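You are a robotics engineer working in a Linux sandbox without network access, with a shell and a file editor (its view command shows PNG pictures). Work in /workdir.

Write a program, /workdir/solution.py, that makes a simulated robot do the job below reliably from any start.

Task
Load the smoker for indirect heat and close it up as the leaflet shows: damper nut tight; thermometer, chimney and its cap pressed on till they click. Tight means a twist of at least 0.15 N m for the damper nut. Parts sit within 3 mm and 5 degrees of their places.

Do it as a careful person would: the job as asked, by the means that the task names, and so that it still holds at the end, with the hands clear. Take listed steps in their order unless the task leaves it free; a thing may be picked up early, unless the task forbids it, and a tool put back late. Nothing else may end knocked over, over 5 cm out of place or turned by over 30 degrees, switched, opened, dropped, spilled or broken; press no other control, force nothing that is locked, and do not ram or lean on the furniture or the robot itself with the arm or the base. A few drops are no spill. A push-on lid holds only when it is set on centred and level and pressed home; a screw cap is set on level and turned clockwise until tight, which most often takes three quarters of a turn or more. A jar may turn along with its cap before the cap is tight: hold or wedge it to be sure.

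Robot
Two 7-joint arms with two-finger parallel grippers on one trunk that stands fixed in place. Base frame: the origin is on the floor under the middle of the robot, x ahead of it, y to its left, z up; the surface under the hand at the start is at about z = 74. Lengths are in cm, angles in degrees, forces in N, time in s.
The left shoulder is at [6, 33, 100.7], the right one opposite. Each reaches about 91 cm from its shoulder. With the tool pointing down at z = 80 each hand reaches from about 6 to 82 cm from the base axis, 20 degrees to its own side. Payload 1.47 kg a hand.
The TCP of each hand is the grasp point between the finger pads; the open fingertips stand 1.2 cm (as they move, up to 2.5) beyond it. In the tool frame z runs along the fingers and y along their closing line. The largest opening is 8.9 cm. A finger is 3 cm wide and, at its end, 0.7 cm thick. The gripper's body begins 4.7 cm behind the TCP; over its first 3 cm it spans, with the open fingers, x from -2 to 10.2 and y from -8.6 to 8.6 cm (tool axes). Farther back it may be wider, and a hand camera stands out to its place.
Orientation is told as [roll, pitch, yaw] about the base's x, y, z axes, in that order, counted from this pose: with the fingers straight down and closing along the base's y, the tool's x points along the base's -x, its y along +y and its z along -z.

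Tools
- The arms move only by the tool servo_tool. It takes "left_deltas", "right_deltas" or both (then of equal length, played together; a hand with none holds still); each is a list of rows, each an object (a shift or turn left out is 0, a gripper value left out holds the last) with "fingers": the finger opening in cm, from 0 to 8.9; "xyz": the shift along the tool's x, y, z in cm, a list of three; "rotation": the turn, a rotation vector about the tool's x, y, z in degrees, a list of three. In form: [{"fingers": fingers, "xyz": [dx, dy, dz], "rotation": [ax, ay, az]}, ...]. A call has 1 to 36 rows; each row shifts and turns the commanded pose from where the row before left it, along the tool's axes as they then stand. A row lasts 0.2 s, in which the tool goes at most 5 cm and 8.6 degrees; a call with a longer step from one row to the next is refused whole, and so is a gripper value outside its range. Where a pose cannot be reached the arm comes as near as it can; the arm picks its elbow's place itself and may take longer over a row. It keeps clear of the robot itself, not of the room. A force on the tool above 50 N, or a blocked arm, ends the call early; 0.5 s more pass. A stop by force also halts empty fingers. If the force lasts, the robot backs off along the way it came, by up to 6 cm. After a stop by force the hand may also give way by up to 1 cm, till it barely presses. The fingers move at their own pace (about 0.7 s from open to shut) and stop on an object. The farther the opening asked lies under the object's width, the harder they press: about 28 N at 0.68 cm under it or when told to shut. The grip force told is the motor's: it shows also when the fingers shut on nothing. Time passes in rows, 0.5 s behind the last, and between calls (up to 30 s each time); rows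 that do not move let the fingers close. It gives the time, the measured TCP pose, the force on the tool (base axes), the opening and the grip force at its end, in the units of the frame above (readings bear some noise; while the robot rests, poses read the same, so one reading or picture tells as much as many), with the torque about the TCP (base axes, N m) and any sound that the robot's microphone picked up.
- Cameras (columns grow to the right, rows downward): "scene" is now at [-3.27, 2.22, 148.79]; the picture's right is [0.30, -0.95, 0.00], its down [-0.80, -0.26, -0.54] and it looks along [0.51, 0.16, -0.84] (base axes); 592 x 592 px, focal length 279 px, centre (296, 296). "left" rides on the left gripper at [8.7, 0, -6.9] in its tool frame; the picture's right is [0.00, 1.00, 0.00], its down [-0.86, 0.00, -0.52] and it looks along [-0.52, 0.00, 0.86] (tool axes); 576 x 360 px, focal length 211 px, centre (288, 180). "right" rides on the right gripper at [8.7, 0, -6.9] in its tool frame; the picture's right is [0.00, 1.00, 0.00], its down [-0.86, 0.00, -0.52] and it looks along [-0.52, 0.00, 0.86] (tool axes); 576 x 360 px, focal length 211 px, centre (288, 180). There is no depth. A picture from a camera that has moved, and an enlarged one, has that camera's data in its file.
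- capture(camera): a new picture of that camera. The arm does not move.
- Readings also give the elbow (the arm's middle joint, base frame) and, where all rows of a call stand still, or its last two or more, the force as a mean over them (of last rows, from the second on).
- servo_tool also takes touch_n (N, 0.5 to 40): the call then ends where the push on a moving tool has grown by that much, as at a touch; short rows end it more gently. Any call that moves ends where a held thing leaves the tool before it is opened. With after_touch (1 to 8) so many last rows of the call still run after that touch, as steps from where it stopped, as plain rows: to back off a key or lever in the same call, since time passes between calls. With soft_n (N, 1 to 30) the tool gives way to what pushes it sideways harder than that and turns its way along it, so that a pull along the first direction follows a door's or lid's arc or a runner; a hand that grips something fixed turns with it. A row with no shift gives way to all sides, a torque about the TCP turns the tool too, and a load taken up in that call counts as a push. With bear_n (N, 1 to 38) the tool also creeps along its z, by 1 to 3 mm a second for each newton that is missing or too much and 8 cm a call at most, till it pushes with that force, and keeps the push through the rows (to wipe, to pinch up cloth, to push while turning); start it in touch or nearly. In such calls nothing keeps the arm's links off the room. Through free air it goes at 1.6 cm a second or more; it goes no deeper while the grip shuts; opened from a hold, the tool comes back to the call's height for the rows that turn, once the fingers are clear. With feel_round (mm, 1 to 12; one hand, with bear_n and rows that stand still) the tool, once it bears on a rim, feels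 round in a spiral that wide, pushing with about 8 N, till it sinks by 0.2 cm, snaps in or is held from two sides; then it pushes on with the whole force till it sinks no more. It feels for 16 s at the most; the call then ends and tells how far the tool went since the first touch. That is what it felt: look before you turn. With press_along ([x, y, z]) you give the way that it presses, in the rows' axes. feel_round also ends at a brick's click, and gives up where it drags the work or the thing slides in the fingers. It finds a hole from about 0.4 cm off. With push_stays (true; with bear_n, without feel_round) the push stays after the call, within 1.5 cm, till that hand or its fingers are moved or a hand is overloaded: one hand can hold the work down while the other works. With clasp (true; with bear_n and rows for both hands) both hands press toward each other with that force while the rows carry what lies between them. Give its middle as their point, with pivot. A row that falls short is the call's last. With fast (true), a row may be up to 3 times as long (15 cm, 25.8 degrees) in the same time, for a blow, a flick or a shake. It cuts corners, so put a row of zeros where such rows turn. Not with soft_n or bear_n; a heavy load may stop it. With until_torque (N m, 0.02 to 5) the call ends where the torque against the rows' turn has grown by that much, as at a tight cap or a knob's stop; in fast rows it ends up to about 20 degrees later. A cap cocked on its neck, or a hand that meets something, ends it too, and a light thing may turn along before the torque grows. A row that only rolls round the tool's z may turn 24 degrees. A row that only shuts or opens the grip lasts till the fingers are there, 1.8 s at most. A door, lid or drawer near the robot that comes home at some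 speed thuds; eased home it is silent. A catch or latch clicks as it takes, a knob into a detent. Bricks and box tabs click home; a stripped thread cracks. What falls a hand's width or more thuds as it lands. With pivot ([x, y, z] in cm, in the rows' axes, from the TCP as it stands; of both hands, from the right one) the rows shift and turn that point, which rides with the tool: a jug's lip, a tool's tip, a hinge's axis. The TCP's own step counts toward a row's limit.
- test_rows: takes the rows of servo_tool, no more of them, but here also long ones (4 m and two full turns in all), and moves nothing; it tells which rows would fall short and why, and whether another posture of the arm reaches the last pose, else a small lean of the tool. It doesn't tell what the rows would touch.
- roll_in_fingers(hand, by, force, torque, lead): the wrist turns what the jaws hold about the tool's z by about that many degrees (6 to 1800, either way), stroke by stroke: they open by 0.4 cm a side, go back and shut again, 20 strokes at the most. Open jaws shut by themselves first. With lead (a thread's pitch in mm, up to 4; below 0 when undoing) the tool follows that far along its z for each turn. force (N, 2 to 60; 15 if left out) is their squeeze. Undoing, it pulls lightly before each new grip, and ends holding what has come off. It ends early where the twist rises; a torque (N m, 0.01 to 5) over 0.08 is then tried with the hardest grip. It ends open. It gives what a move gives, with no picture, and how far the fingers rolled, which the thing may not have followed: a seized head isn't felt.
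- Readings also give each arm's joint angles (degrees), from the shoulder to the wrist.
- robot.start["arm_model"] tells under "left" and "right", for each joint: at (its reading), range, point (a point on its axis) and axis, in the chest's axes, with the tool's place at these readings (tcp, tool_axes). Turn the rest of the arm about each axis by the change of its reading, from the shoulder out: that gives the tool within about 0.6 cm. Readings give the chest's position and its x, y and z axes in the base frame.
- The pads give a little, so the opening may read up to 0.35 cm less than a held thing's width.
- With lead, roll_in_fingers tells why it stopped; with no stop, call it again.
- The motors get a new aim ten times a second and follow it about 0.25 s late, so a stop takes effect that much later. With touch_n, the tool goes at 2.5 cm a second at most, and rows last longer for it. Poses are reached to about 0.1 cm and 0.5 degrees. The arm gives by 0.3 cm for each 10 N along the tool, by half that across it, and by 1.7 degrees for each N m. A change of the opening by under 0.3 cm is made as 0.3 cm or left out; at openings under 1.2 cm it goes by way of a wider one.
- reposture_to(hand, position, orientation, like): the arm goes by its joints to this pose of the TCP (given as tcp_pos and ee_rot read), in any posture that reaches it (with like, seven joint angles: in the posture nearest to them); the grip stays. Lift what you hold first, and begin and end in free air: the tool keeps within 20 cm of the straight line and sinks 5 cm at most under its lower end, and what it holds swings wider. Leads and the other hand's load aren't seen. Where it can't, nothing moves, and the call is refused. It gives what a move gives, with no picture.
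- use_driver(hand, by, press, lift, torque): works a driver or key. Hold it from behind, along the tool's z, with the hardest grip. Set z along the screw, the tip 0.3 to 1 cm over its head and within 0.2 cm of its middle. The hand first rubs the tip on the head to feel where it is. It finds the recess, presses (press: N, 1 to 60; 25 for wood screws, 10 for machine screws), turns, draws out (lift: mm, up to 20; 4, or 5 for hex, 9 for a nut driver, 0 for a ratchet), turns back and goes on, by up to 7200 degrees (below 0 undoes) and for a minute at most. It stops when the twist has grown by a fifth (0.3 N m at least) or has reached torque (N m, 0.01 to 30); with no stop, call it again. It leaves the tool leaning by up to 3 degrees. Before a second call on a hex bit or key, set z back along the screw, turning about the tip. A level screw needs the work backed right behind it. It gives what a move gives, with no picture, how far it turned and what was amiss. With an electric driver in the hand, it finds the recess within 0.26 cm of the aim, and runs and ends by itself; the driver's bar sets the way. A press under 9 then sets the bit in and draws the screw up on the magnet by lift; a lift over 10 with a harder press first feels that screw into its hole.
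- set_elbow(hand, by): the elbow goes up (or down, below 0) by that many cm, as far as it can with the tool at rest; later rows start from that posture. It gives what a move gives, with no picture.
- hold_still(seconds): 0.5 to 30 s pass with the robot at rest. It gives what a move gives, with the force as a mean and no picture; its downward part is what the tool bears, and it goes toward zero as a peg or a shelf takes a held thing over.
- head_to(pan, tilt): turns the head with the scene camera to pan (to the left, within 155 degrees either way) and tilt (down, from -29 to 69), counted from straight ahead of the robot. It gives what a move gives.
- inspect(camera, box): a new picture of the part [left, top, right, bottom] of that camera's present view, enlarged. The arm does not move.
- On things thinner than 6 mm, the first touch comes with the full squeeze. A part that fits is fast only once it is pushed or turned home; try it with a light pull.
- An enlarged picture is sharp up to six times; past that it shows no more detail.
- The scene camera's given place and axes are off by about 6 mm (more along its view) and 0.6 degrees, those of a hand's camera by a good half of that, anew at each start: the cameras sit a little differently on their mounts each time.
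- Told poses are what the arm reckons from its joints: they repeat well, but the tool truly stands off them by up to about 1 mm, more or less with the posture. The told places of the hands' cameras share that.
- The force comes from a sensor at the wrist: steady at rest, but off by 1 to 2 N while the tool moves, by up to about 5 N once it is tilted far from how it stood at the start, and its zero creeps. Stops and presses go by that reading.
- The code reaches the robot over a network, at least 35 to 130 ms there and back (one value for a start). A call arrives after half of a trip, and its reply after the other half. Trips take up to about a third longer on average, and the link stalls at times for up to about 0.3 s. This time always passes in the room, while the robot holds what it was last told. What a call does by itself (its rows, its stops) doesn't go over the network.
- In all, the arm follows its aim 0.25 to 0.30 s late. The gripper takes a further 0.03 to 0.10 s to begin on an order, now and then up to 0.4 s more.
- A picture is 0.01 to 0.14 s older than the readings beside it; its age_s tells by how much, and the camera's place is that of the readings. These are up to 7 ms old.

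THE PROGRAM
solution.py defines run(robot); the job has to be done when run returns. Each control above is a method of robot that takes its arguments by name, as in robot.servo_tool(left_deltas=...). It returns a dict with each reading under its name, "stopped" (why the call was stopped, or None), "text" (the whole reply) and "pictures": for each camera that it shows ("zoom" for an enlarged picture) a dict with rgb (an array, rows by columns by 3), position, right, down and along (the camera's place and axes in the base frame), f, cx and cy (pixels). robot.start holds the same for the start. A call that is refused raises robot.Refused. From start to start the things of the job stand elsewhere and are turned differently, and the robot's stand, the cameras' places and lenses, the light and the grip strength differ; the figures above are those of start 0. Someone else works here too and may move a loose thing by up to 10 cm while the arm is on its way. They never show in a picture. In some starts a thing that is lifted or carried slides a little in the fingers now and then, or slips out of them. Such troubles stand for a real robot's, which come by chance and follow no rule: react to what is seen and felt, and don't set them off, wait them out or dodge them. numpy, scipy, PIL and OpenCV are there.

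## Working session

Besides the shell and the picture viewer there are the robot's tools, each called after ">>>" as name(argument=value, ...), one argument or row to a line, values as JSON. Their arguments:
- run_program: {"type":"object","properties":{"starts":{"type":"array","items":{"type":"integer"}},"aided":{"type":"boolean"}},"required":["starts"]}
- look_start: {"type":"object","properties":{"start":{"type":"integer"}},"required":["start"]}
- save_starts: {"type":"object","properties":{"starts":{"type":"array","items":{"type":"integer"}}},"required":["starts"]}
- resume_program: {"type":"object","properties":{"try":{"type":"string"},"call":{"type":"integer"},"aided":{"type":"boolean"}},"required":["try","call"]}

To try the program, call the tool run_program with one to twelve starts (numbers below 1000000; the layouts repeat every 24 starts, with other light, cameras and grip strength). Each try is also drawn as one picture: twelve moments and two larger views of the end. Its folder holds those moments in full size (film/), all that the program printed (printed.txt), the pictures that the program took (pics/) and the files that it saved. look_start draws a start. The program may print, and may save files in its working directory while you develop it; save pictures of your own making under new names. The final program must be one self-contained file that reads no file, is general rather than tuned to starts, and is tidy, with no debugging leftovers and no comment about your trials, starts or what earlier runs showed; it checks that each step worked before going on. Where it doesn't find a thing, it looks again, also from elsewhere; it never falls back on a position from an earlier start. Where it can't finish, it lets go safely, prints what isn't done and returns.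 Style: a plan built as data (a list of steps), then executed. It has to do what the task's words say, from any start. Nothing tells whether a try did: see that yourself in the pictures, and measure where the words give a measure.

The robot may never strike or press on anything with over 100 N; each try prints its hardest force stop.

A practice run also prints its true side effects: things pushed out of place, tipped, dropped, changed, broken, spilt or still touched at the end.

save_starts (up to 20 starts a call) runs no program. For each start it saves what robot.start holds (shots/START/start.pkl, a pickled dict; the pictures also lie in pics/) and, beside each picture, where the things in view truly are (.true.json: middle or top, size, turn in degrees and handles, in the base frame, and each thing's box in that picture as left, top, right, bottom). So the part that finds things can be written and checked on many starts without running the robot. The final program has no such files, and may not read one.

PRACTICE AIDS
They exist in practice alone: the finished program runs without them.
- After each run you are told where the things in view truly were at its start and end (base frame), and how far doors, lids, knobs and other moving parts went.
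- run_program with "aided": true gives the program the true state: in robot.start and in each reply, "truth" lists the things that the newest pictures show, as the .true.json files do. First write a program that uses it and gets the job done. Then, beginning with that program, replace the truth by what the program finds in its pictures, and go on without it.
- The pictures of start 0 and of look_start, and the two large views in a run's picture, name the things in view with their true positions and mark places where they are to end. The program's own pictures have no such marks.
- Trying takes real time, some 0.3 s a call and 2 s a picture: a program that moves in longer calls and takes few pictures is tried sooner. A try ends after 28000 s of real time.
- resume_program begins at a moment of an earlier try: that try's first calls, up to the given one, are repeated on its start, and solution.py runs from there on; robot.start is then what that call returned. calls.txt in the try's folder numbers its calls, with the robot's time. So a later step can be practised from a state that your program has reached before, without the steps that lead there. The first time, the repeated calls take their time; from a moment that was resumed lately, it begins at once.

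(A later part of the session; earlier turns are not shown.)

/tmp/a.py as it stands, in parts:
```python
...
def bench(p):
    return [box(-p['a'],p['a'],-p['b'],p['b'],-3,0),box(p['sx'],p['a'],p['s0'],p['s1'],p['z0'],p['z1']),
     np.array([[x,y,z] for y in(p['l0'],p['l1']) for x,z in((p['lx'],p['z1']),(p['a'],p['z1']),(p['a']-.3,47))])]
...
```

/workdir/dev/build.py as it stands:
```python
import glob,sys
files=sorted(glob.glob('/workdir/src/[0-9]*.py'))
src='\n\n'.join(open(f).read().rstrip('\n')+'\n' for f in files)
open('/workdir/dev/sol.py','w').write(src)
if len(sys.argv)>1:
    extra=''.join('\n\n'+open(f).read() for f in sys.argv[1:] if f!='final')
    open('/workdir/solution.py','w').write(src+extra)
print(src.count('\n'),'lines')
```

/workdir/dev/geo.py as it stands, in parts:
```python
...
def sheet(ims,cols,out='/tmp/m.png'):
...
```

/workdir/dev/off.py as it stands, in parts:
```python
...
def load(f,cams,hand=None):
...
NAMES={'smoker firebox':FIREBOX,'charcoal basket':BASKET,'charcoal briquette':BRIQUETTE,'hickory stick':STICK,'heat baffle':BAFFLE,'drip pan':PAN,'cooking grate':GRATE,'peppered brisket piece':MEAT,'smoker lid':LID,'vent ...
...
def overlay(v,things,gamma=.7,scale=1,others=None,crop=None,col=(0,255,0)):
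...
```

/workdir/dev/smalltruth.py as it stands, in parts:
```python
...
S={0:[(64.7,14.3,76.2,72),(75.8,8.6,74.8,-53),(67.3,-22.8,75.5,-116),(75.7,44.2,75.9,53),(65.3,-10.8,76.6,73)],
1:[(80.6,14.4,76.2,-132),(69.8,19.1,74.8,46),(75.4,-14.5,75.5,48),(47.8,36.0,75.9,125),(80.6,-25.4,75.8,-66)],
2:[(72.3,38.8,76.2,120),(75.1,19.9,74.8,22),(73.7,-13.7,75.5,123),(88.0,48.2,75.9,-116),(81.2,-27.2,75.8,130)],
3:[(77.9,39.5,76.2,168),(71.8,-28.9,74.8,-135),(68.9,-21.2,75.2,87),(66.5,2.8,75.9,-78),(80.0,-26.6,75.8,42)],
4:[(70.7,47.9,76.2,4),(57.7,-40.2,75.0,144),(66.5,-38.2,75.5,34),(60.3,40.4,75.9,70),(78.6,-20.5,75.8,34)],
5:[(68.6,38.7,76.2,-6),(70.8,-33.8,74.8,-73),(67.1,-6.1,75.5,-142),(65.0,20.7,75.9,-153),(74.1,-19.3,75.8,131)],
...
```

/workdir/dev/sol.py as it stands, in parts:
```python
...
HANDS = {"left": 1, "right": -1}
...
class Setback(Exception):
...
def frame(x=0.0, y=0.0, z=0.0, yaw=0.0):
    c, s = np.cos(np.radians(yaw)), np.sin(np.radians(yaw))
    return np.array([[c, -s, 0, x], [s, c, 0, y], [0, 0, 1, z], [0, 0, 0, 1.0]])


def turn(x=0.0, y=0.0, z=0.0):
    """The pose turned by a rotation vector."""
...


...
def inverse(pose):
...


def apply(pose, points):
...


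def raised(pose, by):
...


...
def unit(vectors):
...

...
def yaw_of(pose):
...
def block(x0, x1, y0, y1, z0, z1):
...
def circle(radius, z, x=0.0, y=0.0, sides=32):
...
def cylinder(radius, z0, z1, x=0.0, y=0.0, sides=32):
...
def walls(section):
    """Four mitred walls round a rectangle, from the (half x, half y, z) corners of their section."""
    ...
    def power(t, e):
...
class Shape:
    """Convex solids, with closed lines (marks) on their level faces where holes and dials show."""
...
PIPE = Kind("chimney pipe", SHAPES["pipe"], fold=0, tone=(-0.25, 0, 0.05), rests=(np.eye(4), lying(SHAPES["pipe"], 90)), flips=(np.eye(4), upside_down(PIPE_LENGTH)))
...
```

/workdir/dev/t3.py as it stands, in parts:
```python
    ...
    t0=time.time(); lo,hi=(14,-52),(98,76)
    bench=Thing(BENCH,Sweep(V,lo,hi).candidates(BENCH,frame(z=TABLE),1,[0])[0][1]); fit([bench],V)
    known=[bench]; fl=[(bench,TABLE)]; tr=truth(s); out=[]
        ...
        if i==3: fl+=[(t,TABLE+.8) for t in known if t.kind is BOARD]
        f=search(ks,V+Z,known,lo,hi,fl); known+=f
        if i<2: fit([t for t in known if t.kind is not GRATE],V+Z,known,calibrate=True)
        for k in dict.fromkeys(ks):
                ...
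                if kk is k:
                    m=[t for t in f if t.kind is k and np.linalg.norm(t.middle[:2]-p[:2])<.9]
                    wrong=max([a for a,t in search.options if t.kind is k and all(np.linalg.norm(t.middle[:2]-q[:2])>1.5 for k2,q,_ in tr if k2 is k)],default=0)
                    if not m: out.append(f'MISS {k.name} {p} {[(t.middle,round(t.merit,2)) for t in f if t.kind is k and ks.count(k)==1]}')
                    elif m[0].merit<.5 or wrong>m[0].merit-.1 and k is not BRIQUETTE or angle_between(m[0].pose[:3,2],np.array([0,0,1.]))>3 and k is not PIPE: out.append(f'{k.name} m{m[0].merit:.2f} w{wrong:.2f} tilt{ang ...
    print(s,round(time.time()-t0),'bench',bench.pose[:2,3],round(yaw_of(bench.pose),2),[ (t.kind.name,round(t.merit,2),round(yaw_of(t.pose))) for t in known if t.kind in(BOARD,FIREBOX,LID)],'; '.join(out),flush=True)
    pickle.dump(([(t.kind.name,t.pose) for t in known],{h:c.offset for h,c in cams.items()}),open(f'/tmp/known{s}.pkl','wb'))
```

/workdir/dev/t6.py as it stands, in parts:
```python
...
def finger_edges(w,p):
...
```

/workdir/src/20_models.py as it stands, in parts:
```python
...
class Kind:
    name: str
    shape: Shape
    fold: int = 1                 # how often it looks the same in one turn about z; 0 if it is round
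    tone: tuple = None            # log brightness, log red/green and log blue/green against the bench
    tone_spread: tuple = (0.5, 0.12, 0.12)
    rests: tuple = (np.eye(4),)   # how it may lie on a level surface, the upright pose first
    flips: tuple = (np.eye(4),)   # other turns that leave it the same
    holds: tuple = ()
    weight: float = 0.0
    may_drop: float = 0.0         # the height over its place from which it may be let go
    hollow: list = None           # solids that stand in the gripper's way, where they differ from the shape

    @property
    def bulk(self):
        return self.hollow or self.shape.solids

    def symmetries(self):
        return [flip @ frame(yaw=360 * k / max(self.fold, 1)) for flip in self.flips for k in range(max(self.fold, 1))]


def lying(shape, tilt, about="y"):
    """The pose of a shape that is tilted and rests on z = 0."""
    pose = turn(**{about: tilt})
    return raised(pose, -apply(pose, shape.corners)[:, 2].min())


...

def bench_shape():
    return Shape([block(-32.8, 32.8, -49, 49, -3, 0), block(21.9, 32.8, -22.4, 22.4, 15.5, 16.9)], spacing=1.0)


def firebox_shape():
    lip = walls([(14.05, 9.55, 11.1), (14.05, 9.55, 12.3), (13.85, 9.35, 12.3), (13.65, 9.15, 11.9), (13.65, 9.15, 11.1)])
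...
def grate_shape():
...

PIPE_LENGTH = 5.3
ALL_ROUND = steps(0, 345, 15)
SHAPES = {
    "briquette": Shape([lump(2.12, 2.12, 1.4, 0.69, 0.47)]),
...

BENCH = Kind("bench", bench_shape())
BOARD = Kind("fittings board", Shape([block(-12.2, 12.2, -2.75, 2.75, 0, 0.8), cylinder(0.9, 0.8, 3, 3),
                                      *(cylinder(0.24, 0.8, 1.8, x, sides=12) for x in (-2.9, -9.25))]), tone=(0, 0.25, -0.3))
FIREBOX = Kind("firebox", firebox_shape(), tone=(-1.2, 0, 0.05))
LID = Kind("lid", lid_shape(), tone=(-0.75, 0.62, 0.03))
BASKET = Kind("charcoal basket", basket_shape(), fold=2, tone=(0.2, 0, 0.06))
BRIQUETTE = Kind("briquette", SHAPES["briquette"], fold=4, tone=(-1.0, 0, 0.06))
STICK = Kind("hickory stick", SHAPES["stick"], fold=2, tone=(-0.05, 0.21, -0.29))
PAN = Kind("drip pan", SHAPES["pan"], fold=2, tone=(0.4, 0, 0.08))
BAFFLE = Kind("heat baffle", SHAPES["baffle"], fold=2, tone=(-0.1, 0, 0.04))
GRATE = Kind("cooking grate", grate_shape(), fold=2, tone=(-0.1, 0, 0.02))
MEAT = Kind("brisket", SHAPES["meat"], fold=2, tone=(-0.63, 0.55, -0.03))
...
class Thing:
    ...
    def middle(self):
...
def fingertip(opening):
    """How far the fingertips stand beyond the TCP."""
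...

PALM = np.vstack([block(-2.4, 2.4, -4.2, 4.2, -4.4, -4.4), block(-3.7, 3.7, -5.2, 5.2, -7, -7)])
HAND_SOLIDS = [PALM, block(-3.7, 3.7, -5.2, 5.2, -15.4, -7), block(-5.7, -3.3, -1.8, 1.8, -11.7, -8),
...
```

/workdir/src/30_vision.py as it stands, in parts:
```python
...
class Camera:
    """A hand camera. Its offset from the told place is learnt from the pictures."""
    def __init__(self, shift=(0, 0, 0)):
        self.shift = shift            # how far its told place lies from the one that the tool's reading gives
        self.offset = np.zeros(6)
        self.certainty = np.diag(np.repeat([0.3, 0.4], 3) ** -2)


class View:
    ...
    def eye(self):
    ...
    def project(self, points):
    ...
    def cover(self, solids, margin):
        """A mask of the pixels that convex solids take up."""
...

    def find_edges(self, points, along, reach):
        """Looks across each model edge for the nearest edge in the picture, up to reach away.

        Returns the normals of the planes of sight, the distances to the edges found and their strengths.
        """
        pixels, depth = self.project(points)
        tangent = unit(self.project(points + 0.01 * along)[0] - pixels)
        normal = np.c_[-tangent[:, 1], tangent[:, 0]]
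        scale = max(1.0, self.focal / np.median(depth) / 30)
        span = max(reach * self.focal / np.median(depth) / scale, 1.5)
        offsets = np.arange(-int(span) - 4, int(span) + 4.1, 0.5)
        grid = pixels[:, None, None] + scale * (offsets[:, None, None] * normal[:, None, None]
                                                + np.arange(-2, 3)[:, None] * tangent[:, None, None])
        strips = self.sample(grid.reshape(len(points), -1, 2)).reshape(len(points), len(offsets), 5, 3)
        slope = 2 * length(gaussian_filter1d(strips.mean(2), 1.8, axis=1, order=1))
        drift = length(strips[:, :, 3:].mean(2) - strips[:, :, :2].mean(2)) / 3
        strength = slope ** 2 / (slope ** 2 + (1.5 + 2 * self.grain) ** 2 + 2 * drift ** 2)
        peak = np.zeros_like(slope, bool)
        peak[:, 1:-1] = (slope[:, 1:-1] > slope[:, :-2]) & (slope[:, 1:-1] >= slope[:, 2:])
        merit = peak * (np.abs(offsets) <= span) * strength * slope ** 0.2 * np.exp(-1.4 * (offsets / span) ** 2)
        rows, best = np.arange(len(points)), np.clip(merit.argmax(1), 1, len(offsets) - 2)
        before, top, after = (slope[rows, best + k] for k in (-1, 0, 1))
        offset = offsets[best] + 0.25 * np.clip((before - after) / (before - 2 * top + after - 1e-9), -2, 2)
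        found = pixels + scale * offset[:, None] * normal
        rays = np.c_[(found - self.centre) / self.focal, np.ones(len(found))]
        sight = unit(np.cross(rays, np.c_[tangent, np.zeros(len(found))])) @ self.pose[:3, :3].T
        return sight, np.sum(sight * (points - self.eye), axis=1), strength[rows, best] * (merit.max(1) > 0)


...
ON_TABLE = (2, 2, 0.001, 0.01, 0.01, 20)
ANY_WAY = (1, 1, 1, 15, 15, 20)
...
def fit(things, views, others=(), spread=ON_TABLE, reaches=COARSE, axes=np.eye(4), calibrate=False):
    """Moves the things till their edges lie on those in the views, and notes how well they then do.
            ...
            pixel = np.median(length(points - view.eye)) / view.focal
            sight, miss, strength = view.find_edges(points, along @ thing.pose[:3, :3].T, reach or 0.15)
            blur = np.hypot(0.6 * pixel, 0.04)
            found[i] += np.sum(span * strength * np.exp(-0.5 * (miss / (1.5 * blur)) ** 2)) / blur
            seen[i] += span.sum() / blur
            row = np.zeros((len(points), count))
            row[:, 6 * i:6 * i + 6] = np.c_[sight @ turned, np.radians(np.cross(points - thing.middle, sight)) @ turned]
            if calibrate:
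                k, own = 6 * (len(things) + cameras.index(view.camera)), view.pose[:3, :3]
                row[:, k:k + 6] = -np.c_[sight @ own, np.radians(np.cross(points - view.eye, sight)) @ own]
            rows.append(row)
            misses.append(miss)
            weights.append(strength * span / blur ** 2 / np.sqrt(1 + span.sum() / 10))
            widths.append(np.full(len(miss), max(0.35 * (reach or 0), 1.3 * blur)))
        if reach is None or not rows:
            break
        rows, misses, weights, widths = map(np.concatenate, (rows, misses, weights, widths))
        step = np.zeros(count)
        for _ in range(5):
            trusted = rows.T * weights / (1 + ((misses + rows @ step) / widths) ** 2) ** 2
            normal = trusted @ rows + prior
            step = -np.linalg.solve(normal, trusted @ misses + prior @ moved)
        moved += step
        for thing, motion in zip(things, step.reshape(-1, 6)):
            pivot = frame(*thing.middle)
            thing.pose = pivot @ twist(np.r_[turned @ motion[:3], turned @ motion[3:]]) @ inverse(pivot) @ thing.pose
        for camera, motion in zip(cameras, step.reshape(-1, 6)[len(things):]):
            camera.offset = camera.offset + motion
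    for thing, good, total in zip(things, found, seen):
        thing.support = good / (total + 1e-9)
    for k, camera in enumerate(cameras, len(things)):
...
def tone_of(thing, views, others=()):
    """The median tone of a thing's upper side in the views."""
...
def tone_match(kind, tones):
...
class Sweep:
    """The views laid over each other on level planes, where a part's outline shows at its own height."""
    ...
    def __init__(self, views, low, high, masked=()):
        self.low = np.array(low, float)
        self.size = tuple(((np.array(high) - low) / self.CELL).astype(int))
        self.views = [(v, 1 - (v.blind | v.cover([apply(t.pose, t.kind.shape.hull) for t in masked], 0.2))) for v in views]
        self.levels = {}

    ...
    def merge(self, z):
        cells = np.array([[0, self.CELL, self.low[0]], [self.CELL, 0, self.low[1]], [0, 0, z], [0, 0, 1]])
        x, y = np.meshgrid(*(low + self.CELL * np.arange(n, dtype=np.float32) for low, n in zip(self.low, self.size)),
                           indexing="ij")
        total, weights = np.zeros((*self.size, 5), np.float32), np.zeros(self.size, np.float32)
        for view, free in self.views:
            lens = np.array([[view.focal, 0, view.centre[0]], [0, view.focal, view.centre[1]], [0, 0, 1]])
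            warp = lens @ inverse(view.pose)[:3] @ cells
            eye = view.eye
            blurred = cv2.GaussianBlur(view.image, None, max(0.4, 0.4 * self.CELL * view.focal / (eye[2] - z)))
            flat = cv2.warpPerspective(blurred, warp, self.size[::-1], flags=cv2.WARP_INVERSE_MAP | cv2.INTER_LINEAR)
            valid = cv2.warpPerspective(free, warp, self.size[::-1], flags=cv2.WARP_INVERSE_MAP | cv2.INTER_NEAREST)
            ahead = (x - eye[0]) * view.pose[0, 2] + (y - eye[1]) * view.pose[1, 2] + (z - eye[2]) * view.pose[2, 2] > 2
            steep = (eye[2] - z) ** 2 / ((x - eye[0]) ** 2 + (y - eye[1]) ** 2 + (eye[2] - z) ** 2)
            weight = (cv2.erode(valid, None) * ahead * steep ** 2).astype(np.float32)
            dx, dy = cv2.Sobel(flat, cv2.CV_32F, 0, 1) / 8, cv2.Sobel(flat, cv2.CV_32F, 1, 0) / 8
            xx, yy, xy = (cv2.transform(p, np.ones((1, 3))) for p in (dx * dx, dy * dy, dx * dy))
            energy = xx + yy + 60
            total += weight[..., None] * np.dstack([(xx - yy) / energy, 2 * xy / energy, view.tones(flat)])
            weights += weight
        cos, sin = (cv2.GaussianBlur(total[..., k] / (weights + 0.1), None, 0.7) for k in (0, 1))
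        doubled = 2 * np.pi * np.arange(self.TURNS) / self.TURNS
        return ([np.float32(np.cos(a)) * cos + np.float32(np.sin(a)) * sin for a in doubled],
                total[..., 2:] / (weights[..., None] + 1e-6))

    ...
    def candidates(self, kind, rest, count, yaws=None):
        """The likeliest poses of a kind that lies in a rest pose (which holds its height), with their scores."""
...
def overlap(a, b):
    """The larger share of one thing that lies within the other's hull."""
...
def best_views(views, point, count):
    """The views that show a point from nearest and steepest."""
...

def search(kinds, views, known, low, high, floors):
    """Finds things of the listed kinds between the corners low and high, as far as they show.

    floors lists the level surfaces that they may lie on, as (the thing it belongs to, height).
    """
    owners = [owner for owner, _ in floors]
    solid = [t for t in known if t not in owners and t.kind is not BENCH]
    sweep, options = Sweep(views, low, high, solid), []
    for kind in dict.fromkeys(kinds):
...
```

```bash
cd /workdir && python - <<'EOF'
p='src/30_vision.py'; s=open(p).read()
s=s.replace('''np.diag(np.repeat([0.3, 0.4], 3) ** -2)
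''','''np.diag(np.power([0.2, 0.2, 0.4, 0.35, 0.35, 0.35], -2))

    def learn_from_fingers(self, views):
        """Places the camera by the outline of the open fingers."""
        for reach in (0.8, 0.5, 0.3, 0.15, 0.1):
            rows, misses, weights = [], [], []
            for view in views:
                points, along = finger_edges(view.opening)
                points = apply(view.tool, points)
                sight, miss, strength = view.find_edges(points, along @ view.tool[:3, :3].T, reach)
                rows.append(view.mount_rows(points, sight))
                misses.append(miss)
                weights.append(strength * 140 / len(views))
            step, normal = solve(*map(np.concatenate, (rows, misses, weights)), 0.4 * reach, self.certainty, self.offset)
            self.offset = self.offset + step
        self.certainty = normal


def solve(rows, misses, weights, widths, prior, moved):
    """A least-squares step that ignores misses far beyond their widths, and its normal matrix."""
    step = np.zeros(len(prior))
    for _ in range(6):
        trusted = rows.T * weights / (1 + ((misses + rows @ step) / widths) ** 2) ** 2
        normal = trusted @ rows + prior
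        step = -np.linalg.solve(normal, trusted @ misses + prior @ moved)
    return step, normal
''')
s=s.replace('''    def find_edges(self''','''    def mount_rows(self, points, sight):
        """How the points' distances from their planes of sight change with the camera's offset."""
        axes = self.pose[:3, :3]
        return -np.c_[sight @ axes, np.radians(np.cross(points - self.eye, sight)) @ axes]

    def find_edges(self''')
s=s.replace('''                k, own = 6 * (len(things) + cameras.index(view.camera)), view.pose[:3, :3]
                row[:, k:k + 6] = -np.c_[sight @ own, np.radians(np.cross(points - view.eye, sight)) @ own]
''','''                k = 6 * (len(things) + cameras.index(view.camera))
                row[:, k:k + 6] = view.mount_rows(points, sight)
''')
a=s.index('        rows, misses, weights, widths = map(np.concatenate'); b=s.index('        moved += step')
s=s[:a]+'        step, normal = solve(*map(np.concatenate, (rows, misses, weights, widths)), prior, moved)\n'+s[b:]
s=s.replace('''v.cover([apply(t.pose, t.kind.shape.hull) for t in masked], 0.2))) for v in views]''','''v.cover(masked, 0.2))) for v in views]''')
a=s.index('def search(')
s=s[:a]+'''def search(kinds, views, known, low, high, floors, least):
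    """Finds things of the listed kinds between the corners low and high, if their merit reaches least.

    floors lists the level surfaces that they may lie on, as (the thing it belongs to, height).
    """
    solid = [t for t in known if all(t is not owner for owner, _ in floors) and t.kind is not BENCH]
    masked = [apply(t.pose, t.kind.shape.hull) for t in solid]
    masked += [apply(t.pose, part) for t in known if t.kind is BENCH for part in OVERHANG]
    sweep, options = Sweep(views, low, high, masked), []
    for kind in dict.fromkeys(kinds):
        guesses = [(score, Thing(kind, pose)) for (owner, height), rest in product(floors, kind.rests)
                   for score, pose in sweep.candidates(kind, raised(rest, height), 20)
                   if lies_over(apply(pose, kind.shape.middle), owner)]
        guesses = [thing for _, thing in sorted(guesses, key=lambda guess: -guess[0])
                   if all(overlap(thing, other) < 0.15 for other in solid)]
        for guess in guesses[:kinds.count(kind) + (2 if kind.shape.radius > 6 else 7)]:
            near = best_views(views, guess.middle, 5)
            options += [weigh(Thing(kind, guess.pose @ mistake), near, known) for mistake in kind.mistakes]
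            if any(owner.kind is BOARD and lies_over(guess.middle, owner) for owner, _ in floors):
                options.append(weigh(guess, near, known, ANY_WAY))
    found, missing = [], list(kinds)
    for merit, thing in sorted(options, key=lambda option: -option[0]):
        if merit > least and thing.kind in missing and all(overlap(thing, other) < 0.15 for other in found + solid):
            thing.merit = merit
            found.append(thing)
            missing.remove(thing.kind)
    search.options = options
    return found


def weigh(thing, views, known, spread=ON_TABLE):
    """Fits a guess, and returns its merit with it."""
    fit([thing], views, known, spread)
    merit = thing.support * tone_match(thing.kind, tone_of(thing, views, known)) ** 0.5
    if thing.kind.details:
        details = Thing(Kind("details", thing.kind.details), thing.pose)
        fit([details], views, [*known, thing], reaches=())
        merit *= 0.7 + 0.6 * details.support
    return merit * (1 if spread is ON_TABLE else 0.9), thing


def lies_over(point, owner):
    shape = owner.kind.shape
    return np.all(np.abs(apply(inverse(owner.pose), point) - shape.middle)[:2] < np.ptp(shape.corners, axis=0)[:2] / 2 + 2)
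'''
open(p,'w').write(s)
p='src/20_models.py'; s=open(p).read()
s=s.replace('''    holds: tuple = ()
''','''    mistakes: tuple = (np.eye(4),)  # poses that a first search may take for its own
    details: Shape = None         # the features that tell these apart
    holds: tuple = ()
''')
s=s.replace('''    """The pose of a shape that is tilted and rests on z = 0."""
    pose = turn(**{about: tilt})
''','''    """The pose of a shape that is tilted and rests on z = 0, with its middle over the origin."""
    pose = turn(**{about: tilt}) @ frame(*-shape.middle)
''')
s=s.replace('''def bench_shape():
    return Shape([block(-32.8, 32.8, -49, 49, -3, 0), block(21.9, 32.8, -22.4, 22.4, 15.5, 16.9)], spacing=1.0)


''','')
s=s.replace('''BENCH = Kind("bench", bench_shape())''','''OVERHANG = [block(21.9, 32.8, -22.4, 22.4, 15.5, 16.9),                                        # the shelf
            np.vstack([block(22.7, 32.8, -21, 21, 17, 17), block(32, 32.8, -21, 21, 47, 47)])]   # the leaflet on it
BENCH = Kind("bench", Shape([block(-32.8, 32.8, -49, 49, -3, 0), *OVERHANG], spacing=1.0))''')
s=s.replace('''tone=(0, 0.25, -0.3))''','''tone=(0, 0.25, -0.3),
             mistakes=(frame(), frame(yaw=180)), details=Shape([cylinder(0.9, 0.8, 3, 3)]))''')
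s=s.replace('''tone=(-1.2, 0, 0.05))''','''tone=(-1.2, 0, 0.05),
               mistakes=(frame(), frame(yaw=180)), details=Shape([cylinder(2.42, 6.1, 6.6, 16.3)], [circle(2.1, 6.6, 16.3)]))''')
s=s.replace('''tone=(-0.75, 0.62, 0.03))''','''tone=(-0.75, 0.62, 0.03), mistakes=(frame(), frame(yaw=180)))''')
s=s.replace('''tone=(-0.1, 0, 0.02))''','''tone=(-0.1, 0, 0.02), mistakes=tuple(frame(1.41 * k) for k in range(-2, 3)),
             details=Shape([GRATE_SHAPE.solids[k] for k in (0, 18, 21)]))''').replace('"cooking grate", grate_shape()','"cooking grate", GRATE_SHAPE').replace('PIPE_LENGTH = 5.3\n','PIPE_LENGTH = 5.3\nGRATE_SHAPE = grate_shape()\n')
s=s.replace('''PALM = np''','''def finger_edges(opening):
    """Points on the outline of the fingers as the hand camera sees it, and the directions there."""
    tip, half = fingertip(opening), opening / 2
    lines = np.array([((-1, half, tip - 0.2), (1, half, tip - 0.2)), ((-1.37, half, tip - 0.4), (-1.37, half, tip - 3.6)),
                      ((1.36, half + 0.25, tip), (1.36, half + 0.5, tip)),
                      ((1.5, half + 0.78, tip - 0.3), (1.5, half + 0.78, tip - 1.1))])
    start, end = np.concatenate([lines, lines * (1, -1, 1)]).transpose(1, 0, 2)
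    return np.linspace(start, end, 8).reshape(-1, 3), np.tile(unit(end - start), (8, 1))


PALM = np''')
open(p,'w').write(s)
p='dev/t3.py'; s=open(p).read()
s=s.replace("    bench=Thing(","    for c in cams.values(): c.learn_from_fingers([v for v in V if v.camera is c])\n    bench=Thing(")
s=s.replace("""f=search(ks,V+Z,known,lo,hi,fl); known+=f
        if i<2: fit([t for t in known if t.kind is not GRATE],V+Z,known,calibrate=True)""","""f=[]; left=list(ks); opts=[]
        for least in (.55,.43,.33):
            if left:
                g=search(left,V+Z,known,lo,hi,fl,least); known+=g; f+=g; opts+=search.options
                for t in g: left.remove(t.kind)
        search.options=opts
        if i==1: fit([t for t in known if t.kind in(LID,BASKET,PAN,STICK,FIREBOX)],V+Z,known,calibrate=True)""")
s=s.replace("round(t.merit,2),round(yaw","round(float(t.merit),2),round(yaw").replace("t.kind.name,round(float","t.kind.name[:5],round(float").replace("np.linalg.norm(t.middle[:2]-p[:2])<.9","np.linalg.norm(t.middle[:2]-p[:2])<1.6").replace("elif m[0].merit<.5 or wrong>m[0].merit-.1 and k is not BRIQUETTE","elif m[0].merit<.45 or wrong>m[0].merit-.06 and k is not BRIQUETTE")
s=s.replace("round(yaw_of(bench.pose),2),","round(yaw_of(bench.pose),2),cams['left'].offset,cams['right'].offset,")
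open(p,'w').write(s)
EOF
python dev/build.py; export OMP_NUM_THREADS=1 OPENBLAS_NUM_THREADS=1; (python dev/t3.py 0 1 2 3 4 5 > /tmp/a.txt 2>&1 & python dev/t3.py 6 7 8 9 10 11 > /tmp/b.txt 2>&1; wait); cat /tmp/a.txt /tmp/b.txt
```

```text
791 lines
0 24 bench [56.41 12.12] 0.07 [ 0.05  0.01 -0.09  0.08  0.05  0.2 ] [ 0.01 -0.01 -0.47  0.02  0.17  0.54] [('fireb', 0.74, -90), ('lid', 0.71, -93), ('fitti', 0.55, -93)] MISS chimney pipe [75.7 44.2 75.9] [(array([ 22.23, -24.77,  75.95]), np.float64(0.46))]
1 21 bench [61.42 17.24] 0.11 [-0.51  0.11 -0.16 -0.05 -0.19 -0.1 ] [-0.06  0.2   0.07 -0.05  0.09  0.05] [('fireb', 0.73, -91), ('lid', 0.66, -3), ('fitti', 0.7, -90)] 
2 28 bench [61.33 17.13] 0.07 [-0.15  0.03 -0.23  0.03 -0.03 -0.01] [-0.31  0.1  -0.41  0.08 -0.28  0.3 ] [('lid', 0.72, -90), ('fireb', 0.59, -93), ('fitti', 0.64, -90)] grease cup m0.50 w0.44 tilt0 dz0.0; MISS chimney pipe [88.  48.2 75.9] [(array([ 36.03, -29.89,  75.95]), np.float64(0.38))]
3 25 bench [56.44  2.33] 0.02 [-0.23  0.25 -0.33  0.19  0.04 -0.07] [-0.07  0.21  0.95  0.28  0.2   0.17] [('lid', 0.73, -89), ('fireb', 0.62, -90), ('fitti', 0.56, -89)] cooking grate m0.74 w0.70 tilt0 dz0.0; thermometer m0.55 w0.29 tilt49 dz-0.0; chimney pipe m0.40 w0.39 tilt90 dz0.1
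4 21 bench [51.33  7.24] 0.04 [-0.11  0.02 -0.06  0.37  0.01 -0.44] [ 0.24 -0.01  0.71 -0.13 -0.04 -0.14] [('lid', 0.75, -90), ('fireb', 0.66, -1), ('fitti', 0.63, -90)] damper nut m0.49 w0.22 tilt15 dz-0.1
5 22 bench [56.51 12.13] -0.12 [-0.18 -0.15 -0.1   0.22  0.23  0.21] [ 0.11 -0.25  0.09 -0.13  0.05  0.31] [('fireb', 0.76, -90), ('lid', 0.63, -92), ('fitti', 0.69, -88)] MISS chimney pipe [65.  20.7 75.9] [(array([ 22.34, -24.62,  75.95]), np.float64(0.49))]
6 22 bench [51.37 17.08] -0.16 [-0.31  0.08 -0.21 -0.1  -0.08  0.06] [ 0.15 -0.55 -0.43 -0.4  -0.04 -0.13] [('lid', 0.73, -95), ('fireb', 0.62, -89), ('fitti', 0.56, -90)] MISS cooking grate [ 45.3 -16.8  75.9] [(array([ 45.35, -19.31,  75.9 ]), np.float64(0.74))]
7 25 bench [56.2  12.06] 0.01 [ 0.08 -0.09  0.35  0.15 -0.28 -0.03] [-0.28 -0.15  0.23  0.14 -0.15  0.33] [('lid', 0.74, -90), ('fireb', 0.68, 14), ('fitti', 0.68, -90)] MISS chimney pipe [75.5 37.1 75.9] [(array([ 38.24, -34.6 ,  75.95]), np.float64(0.35))]
8 26 bench [56.2  17.09] 0.08 [-0.04  0.03  0.43 -0.19  0.18  0.12] [-0.02  0.24  0.12  0.04  0.14  0.27] [('lid', 0.73, -90), ('fireb', 0.54, -90), ('fitti', 0.63, -89)] cooking grate m0.74 w0.69 tilt0 dz0.0
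9 23 bench [61.36 12.14] -0.02 [-0.01  0.19 -0.21  0.3   0.2   0.34] [-0.13  0.11  0.78 -0.13  0.07  0.16] [('fireb', 0.73, -90), ('lid', 0.57, -95), ('fitti', 0.68, -88)] thermometer m0.60 w0.32 tilt49 dz-0.0; chimney pipe m0.44 w0.35 tilt90 dz0.0
10 21 bench [56.11 12.07] 0.07 [-0.1   0.3  -0.6  -0.21 -0.42 -0.16] [-0.1  -0.09 -0.19 -0.02  0.04  0.1 ] [('fireb', 0.72, -90), ('lid', 0.61, -84), ('fitti', 0.68, -90)] 
11 29 bench [56.34  2.16] -0.04 [ 0.07  0.1  -0.19  0.36  0.21  0.65] [-0.15 -0.25 -0.12  0.33 -0.02 -0.16] [('lid', 0.55, -89), ('fireb', 0.52, -90), ('fitti', 0.6, -91)] MISS chimney pipe [85.1 31.8 75.9] [(array([ 26.26, -42.74,  75.95]), np.float64(0.38))]; MISS chimney cap [ 70.5 -39.4  76.2] []
```

```bash
cd /workdir && cat > dev/t7.py <<'EOF'
from off import *
K={k.name:k for k in list(NAMES.values())+[BENCH]}; ims=[]
for s in range(12):
    kn,offs=pickle.load(open(f'/tmp/known{s}.pkl','rb')); cams={h:Camera() for h in HANDS}
    for h in cams: cams[h].offset=offs[h]
    V=[load(f,cams) for f in sorted(glob.glob(f'runs/015_start{s}/[lr][0-3]*.pkl'))]
    p=np.array(smalltruth.S[s][3][:3]); y=smalltruth.S[s][3][3]
    t=Thing(PIPE,frame(p[0],p[1],74,y+90)@PIPE.rests[1]); near=best_views(V,p,3); known=[Thing(K[n],q) for n,q in kn if n!='chimney pipe']
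    fit([t],near,known,reaches=()); a=t.support; m,_=weigh(t,near,known); print(s,round(a,2),round(m,2),t.middle-p,[v.name[-8:] for v in near])
    for v in near:
        uv,d=v.project(p); r=int(4.5*v.focal/d); im=cv2.copyMakeBorder(v.rgb,r,r,r,r,0); u,w=uv.astype(int); im=im[w:w+2*r,u:u+2*r]
        if im.size: ims.append(cv2.resize(im,(160,160),interpolation=cv2.INTER_CUBIC))
sheet(ims,9)
EOF
python dev/t7.py
```

```text
0 0.57 0.58 [ 0.06 -0.01  0.05] ['/l3z.pkl', '/l2z.pkl', '0/l3.pkl']
1 0.18 0.18 [-0.12  0.08  0.05] ['/l0z.pkl', '1/l1.pkl', '1/l0.pkl']
2 0.47 0.47 [0.04 0.07 0.05] ['/l3z.pkl', '2/l3.pkl', '2/l2.pkl']
3 0.69 0.72 [-0.04  0.01  0.05] ['/r2z.pkl', '/r1z.pkl', '/l2z.pkl']
4 0.46 0.63 [-0.13  0.08  0.05] ['/l3z.pkl', '/l0z.pkl', '4/l3.pkl']
5 0.54 0.53 [ 0.06 -0.04  0.05] ['/l2z.pkl', '/l1z.pkl', '/r2z.pkl']
6 0.33 0.58 [0.07 0.1  0.05] ['/r2z.pkl', '/r1z.pkl', '/l3z.pkl']
7 0.58 0.62 [ 0.02 -0.06  0.05] ['/l3z.pkl', '/l2z.pkl', '7/l3.pkl']
8 0.51 0.63 [-0.06  0.04  0.05] ['/l3z.pkl', '8/l3.pkl', '8/l2.pkl']
9 0.48 0.54 [-0.11 -0.08  0.05] ['/l3z.pkl', '9/l3.pkl', '9/l2.pkl']
10 0.13 0.17 [0.09 0.05 0.05] ['/l2z.pkl', '/l3z.pkl', '/r2z.pkl']
11 0.16 0.19 [-0.07  0.1   0.05] ['/l2z.pkl', '/l3z.pkl', '1/l2.pkl']
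```

View /tmp/m.png

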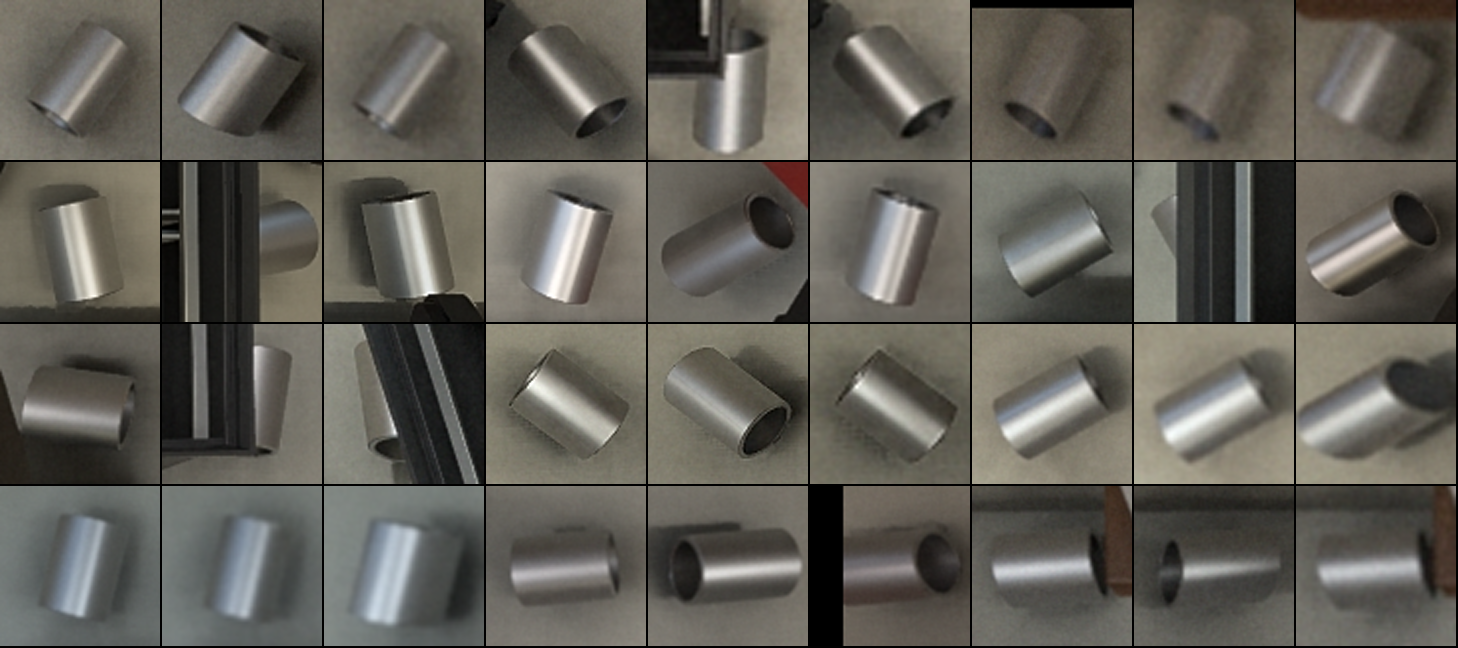

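```bash
cd /workdir && python - <<'EOF'
p='src/30_vision.py'; s=open(p).read()
s=s.replace("energy = xx + yy + 60","energy = xx + yy + 15")
s=s.replace("for part in OVERHANG]","for part in OVERHANG + BENCH_EDGES]")
s=s.replace('''    shape = owner.kind.shape
    return np.all(np.abs(apply(inverse(owner.pose), point) - shape.middle)[:2] < np.ptp(shape.corners, axis=0)[:2] / 2 + 2)''','''    shape = owner.kind.shape
    beyond = np.abs(apply(inverse(owner.pose), point) - shape.middle) - np.ptp(shape.corners, axis=0) / 2
    return np.all(beyond[:2] < ((0, 10) if owner.kind is BENCH else 2))''')
open(p,'w').write(s)
p='src/20_models.py'; s=open(p).read()
s=s.replace('''BENCH = Kind(''','''BENCH_EDGES = walls([(32.8 + t, 49 + t, 0) for t in (-0.3, 0.6)])
BENCH = Kind(''')
open(p,'w').write(s)
EOF
python dev/build.py; export OMP_NUM_THREADS=1 OPENBLAS_NUM_THREADS=1; sed -i "s/cams\['left'\].offset,cams\['right'\].offset,//" dev/t3.py; (python dev/t3.py 0 1 2 3 4 5 > /tmp/a.txt 2>&1 & python dev/t3.py 6 7 8 9 10 11 > /tmp/b.txt 2>&1; wait); cat /tmp/a.txt /tmp/b.txt
cat > dev/t8.py <<'EOF'
from off import *
K={k.name:k for k in list(NAMES.values())+[BENCH]}; ims=[]
for s,p,r0,n in((11,(70.5,-39.4,76.2),5,'chimney cap'),(6,(45.3,-16.8,75),17,'cooking grate'),(0,(65.3,-10.8,76.6),5,'chimney cap'),(7,(61.2,-25,75.2),4,'damper nut'),(4,(57.7,-40.2,75),4,'damper nut')):
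    kn,offs=pickle.load(open(f'/tmp/known{s}.pkl','rb')); cams={h:Camera() for h in HANDS}
    for h in cams: cams[h].offset=offs[h]
    V=[load(f,cams) for f in sorted(glob.glob(f'runs/015_start{s}/[lr][0-3]*.pkl'))]; p=np.array(p)
    known=[Thing(K[m],q) for m,q in kn]
    for v in best_views(V,p,3):
        uv,d=v.project(p); r=int(r0*v.focal/d)
        for im,k in((v.rgb,1),(overlay(v,[t for t in known if t.kind.name==n],1,3,known),3)):
            im=cv2.copyMakeBorder(im,r*k,r*k,r*k,r*k,0); u,w=(uv*k).astype(int); im=im[w:w+2*r*k,u:u+2*r*k]
            if im.size: ims.append(cv2.resize(im,(220,220),interpolation=cv2.INTER_CUBIC))
sheet(ims,6)
EOF
python dev/t8.py
```

```text
793 lines
0 27 bench [56.41 12.12] 0.07 [('fireb', 0.74, -90), ('lid', 0.69, -93), ('fitti', 0.55, -93)] charcoal basket m0.44 w0.40 tilt0 dz0.0; chimney pipe m0.33 w0.35 tilt90 dz0.0
1 22 bench [61.42 17.24] 0.11 [('fireb', 0.73, -91), ('lid', 0.66, -3), ('fitti', 0.7, -90)] 
2 33 bench [61.33 17.13] 0.07 [('lid', 0.72, -91), ('fireb', 0.41, -93), ('fitti', 0.64, -90)] firebox m0.41 w0.33 tilt0 dz1.3; grease cup m0.49 w0.44 tilt0 dz0.1; chimney pipe m0.38 w0.38 tilt90 dz0.0
3 28 bench [56.44  2.33] 0.02 [('lid', 0.73, -89), ('fireb', 0.62, -90), ('fitti', 0.56, -89)] cooking grate m0.74 w0.70 tilt0 dz0.0; thermometer m0.55 w0.35 tilt49 dz-0.0; chimney pipe m0.39 w0.37 tilt90 dz0.1
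4 24 bench [51.33  7.24] 0.04 [('lid', 0.75, -90), ('fireb', 0.66, -1), ('fitti', 0.79, -90)] damper nut m0.42 w0.28 tilt0 dz-0.2
5 26 bench [56.67 12.2 ] 0.18 [('fireb', 0.76, -90), ('lid', 0.62, -92), ('fitti', 0.69, -88)] chimney pipe m0.35 w0.34 tilt90 dz0.0
6 28 bench [51.37 17.08] -0.16 [('lid', 0.73, -95), ('fireb', 0.48, -89), ('fitti', 0.56, -90)] MISS cooking grate [ 45.3 -16.8  75.9] [(array([ 45.35, -19.31,  75.9 ]), np.float64(0.74))]; brisket m0.42 w0.21 tilt0 dz0.0; hickory stick m0.51 w0.51 tilt0 dz0.0
7 24 bench [56.2  12.06] 0.01 [('lid', 0.74, -90), ('fireb', 0.68, 14), ('fitti', 0.68, -90)] MISS chimney pipe [75.5 37.1 75.9] [(array([42.74, 70.15, 75.95]), np.float64(0.53))]
8 28 bench [56.2  17.09] 0.08 [('lid', 0.73, -90), ('fireb', 0.54, -90), ('fitti', 0.63, -89)] cooking grate m0.74 w0.70 tilt0 dz0.0
9 27 bench [61.36 12.14] -0.02 [('fireb', 0.73, -90), ('lid', 0.57, -95), ('fitti', 0.68, -88)] thermometer m0.60 w0.32 tilt49 dz-0.0; chimney pipe m0.41 w0.35 tilt90 dz0.0
10 23 bench [56.11 12.07] 0.07 [('fireb', 0.72, -90), ('lid', 0.61, -84), ('fitti', 0.68, -90)] 
11 30 bench [56.34  2.16] -0.04 [('fireb', 0.58, -90), ('lid', 0.55, -89), ('fitti', 0.6, -91)] MISS chimney pipe [85.1 31.8 75.9] []; MISS chimney cap [ 70.5 -39.4  76.2] []
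```

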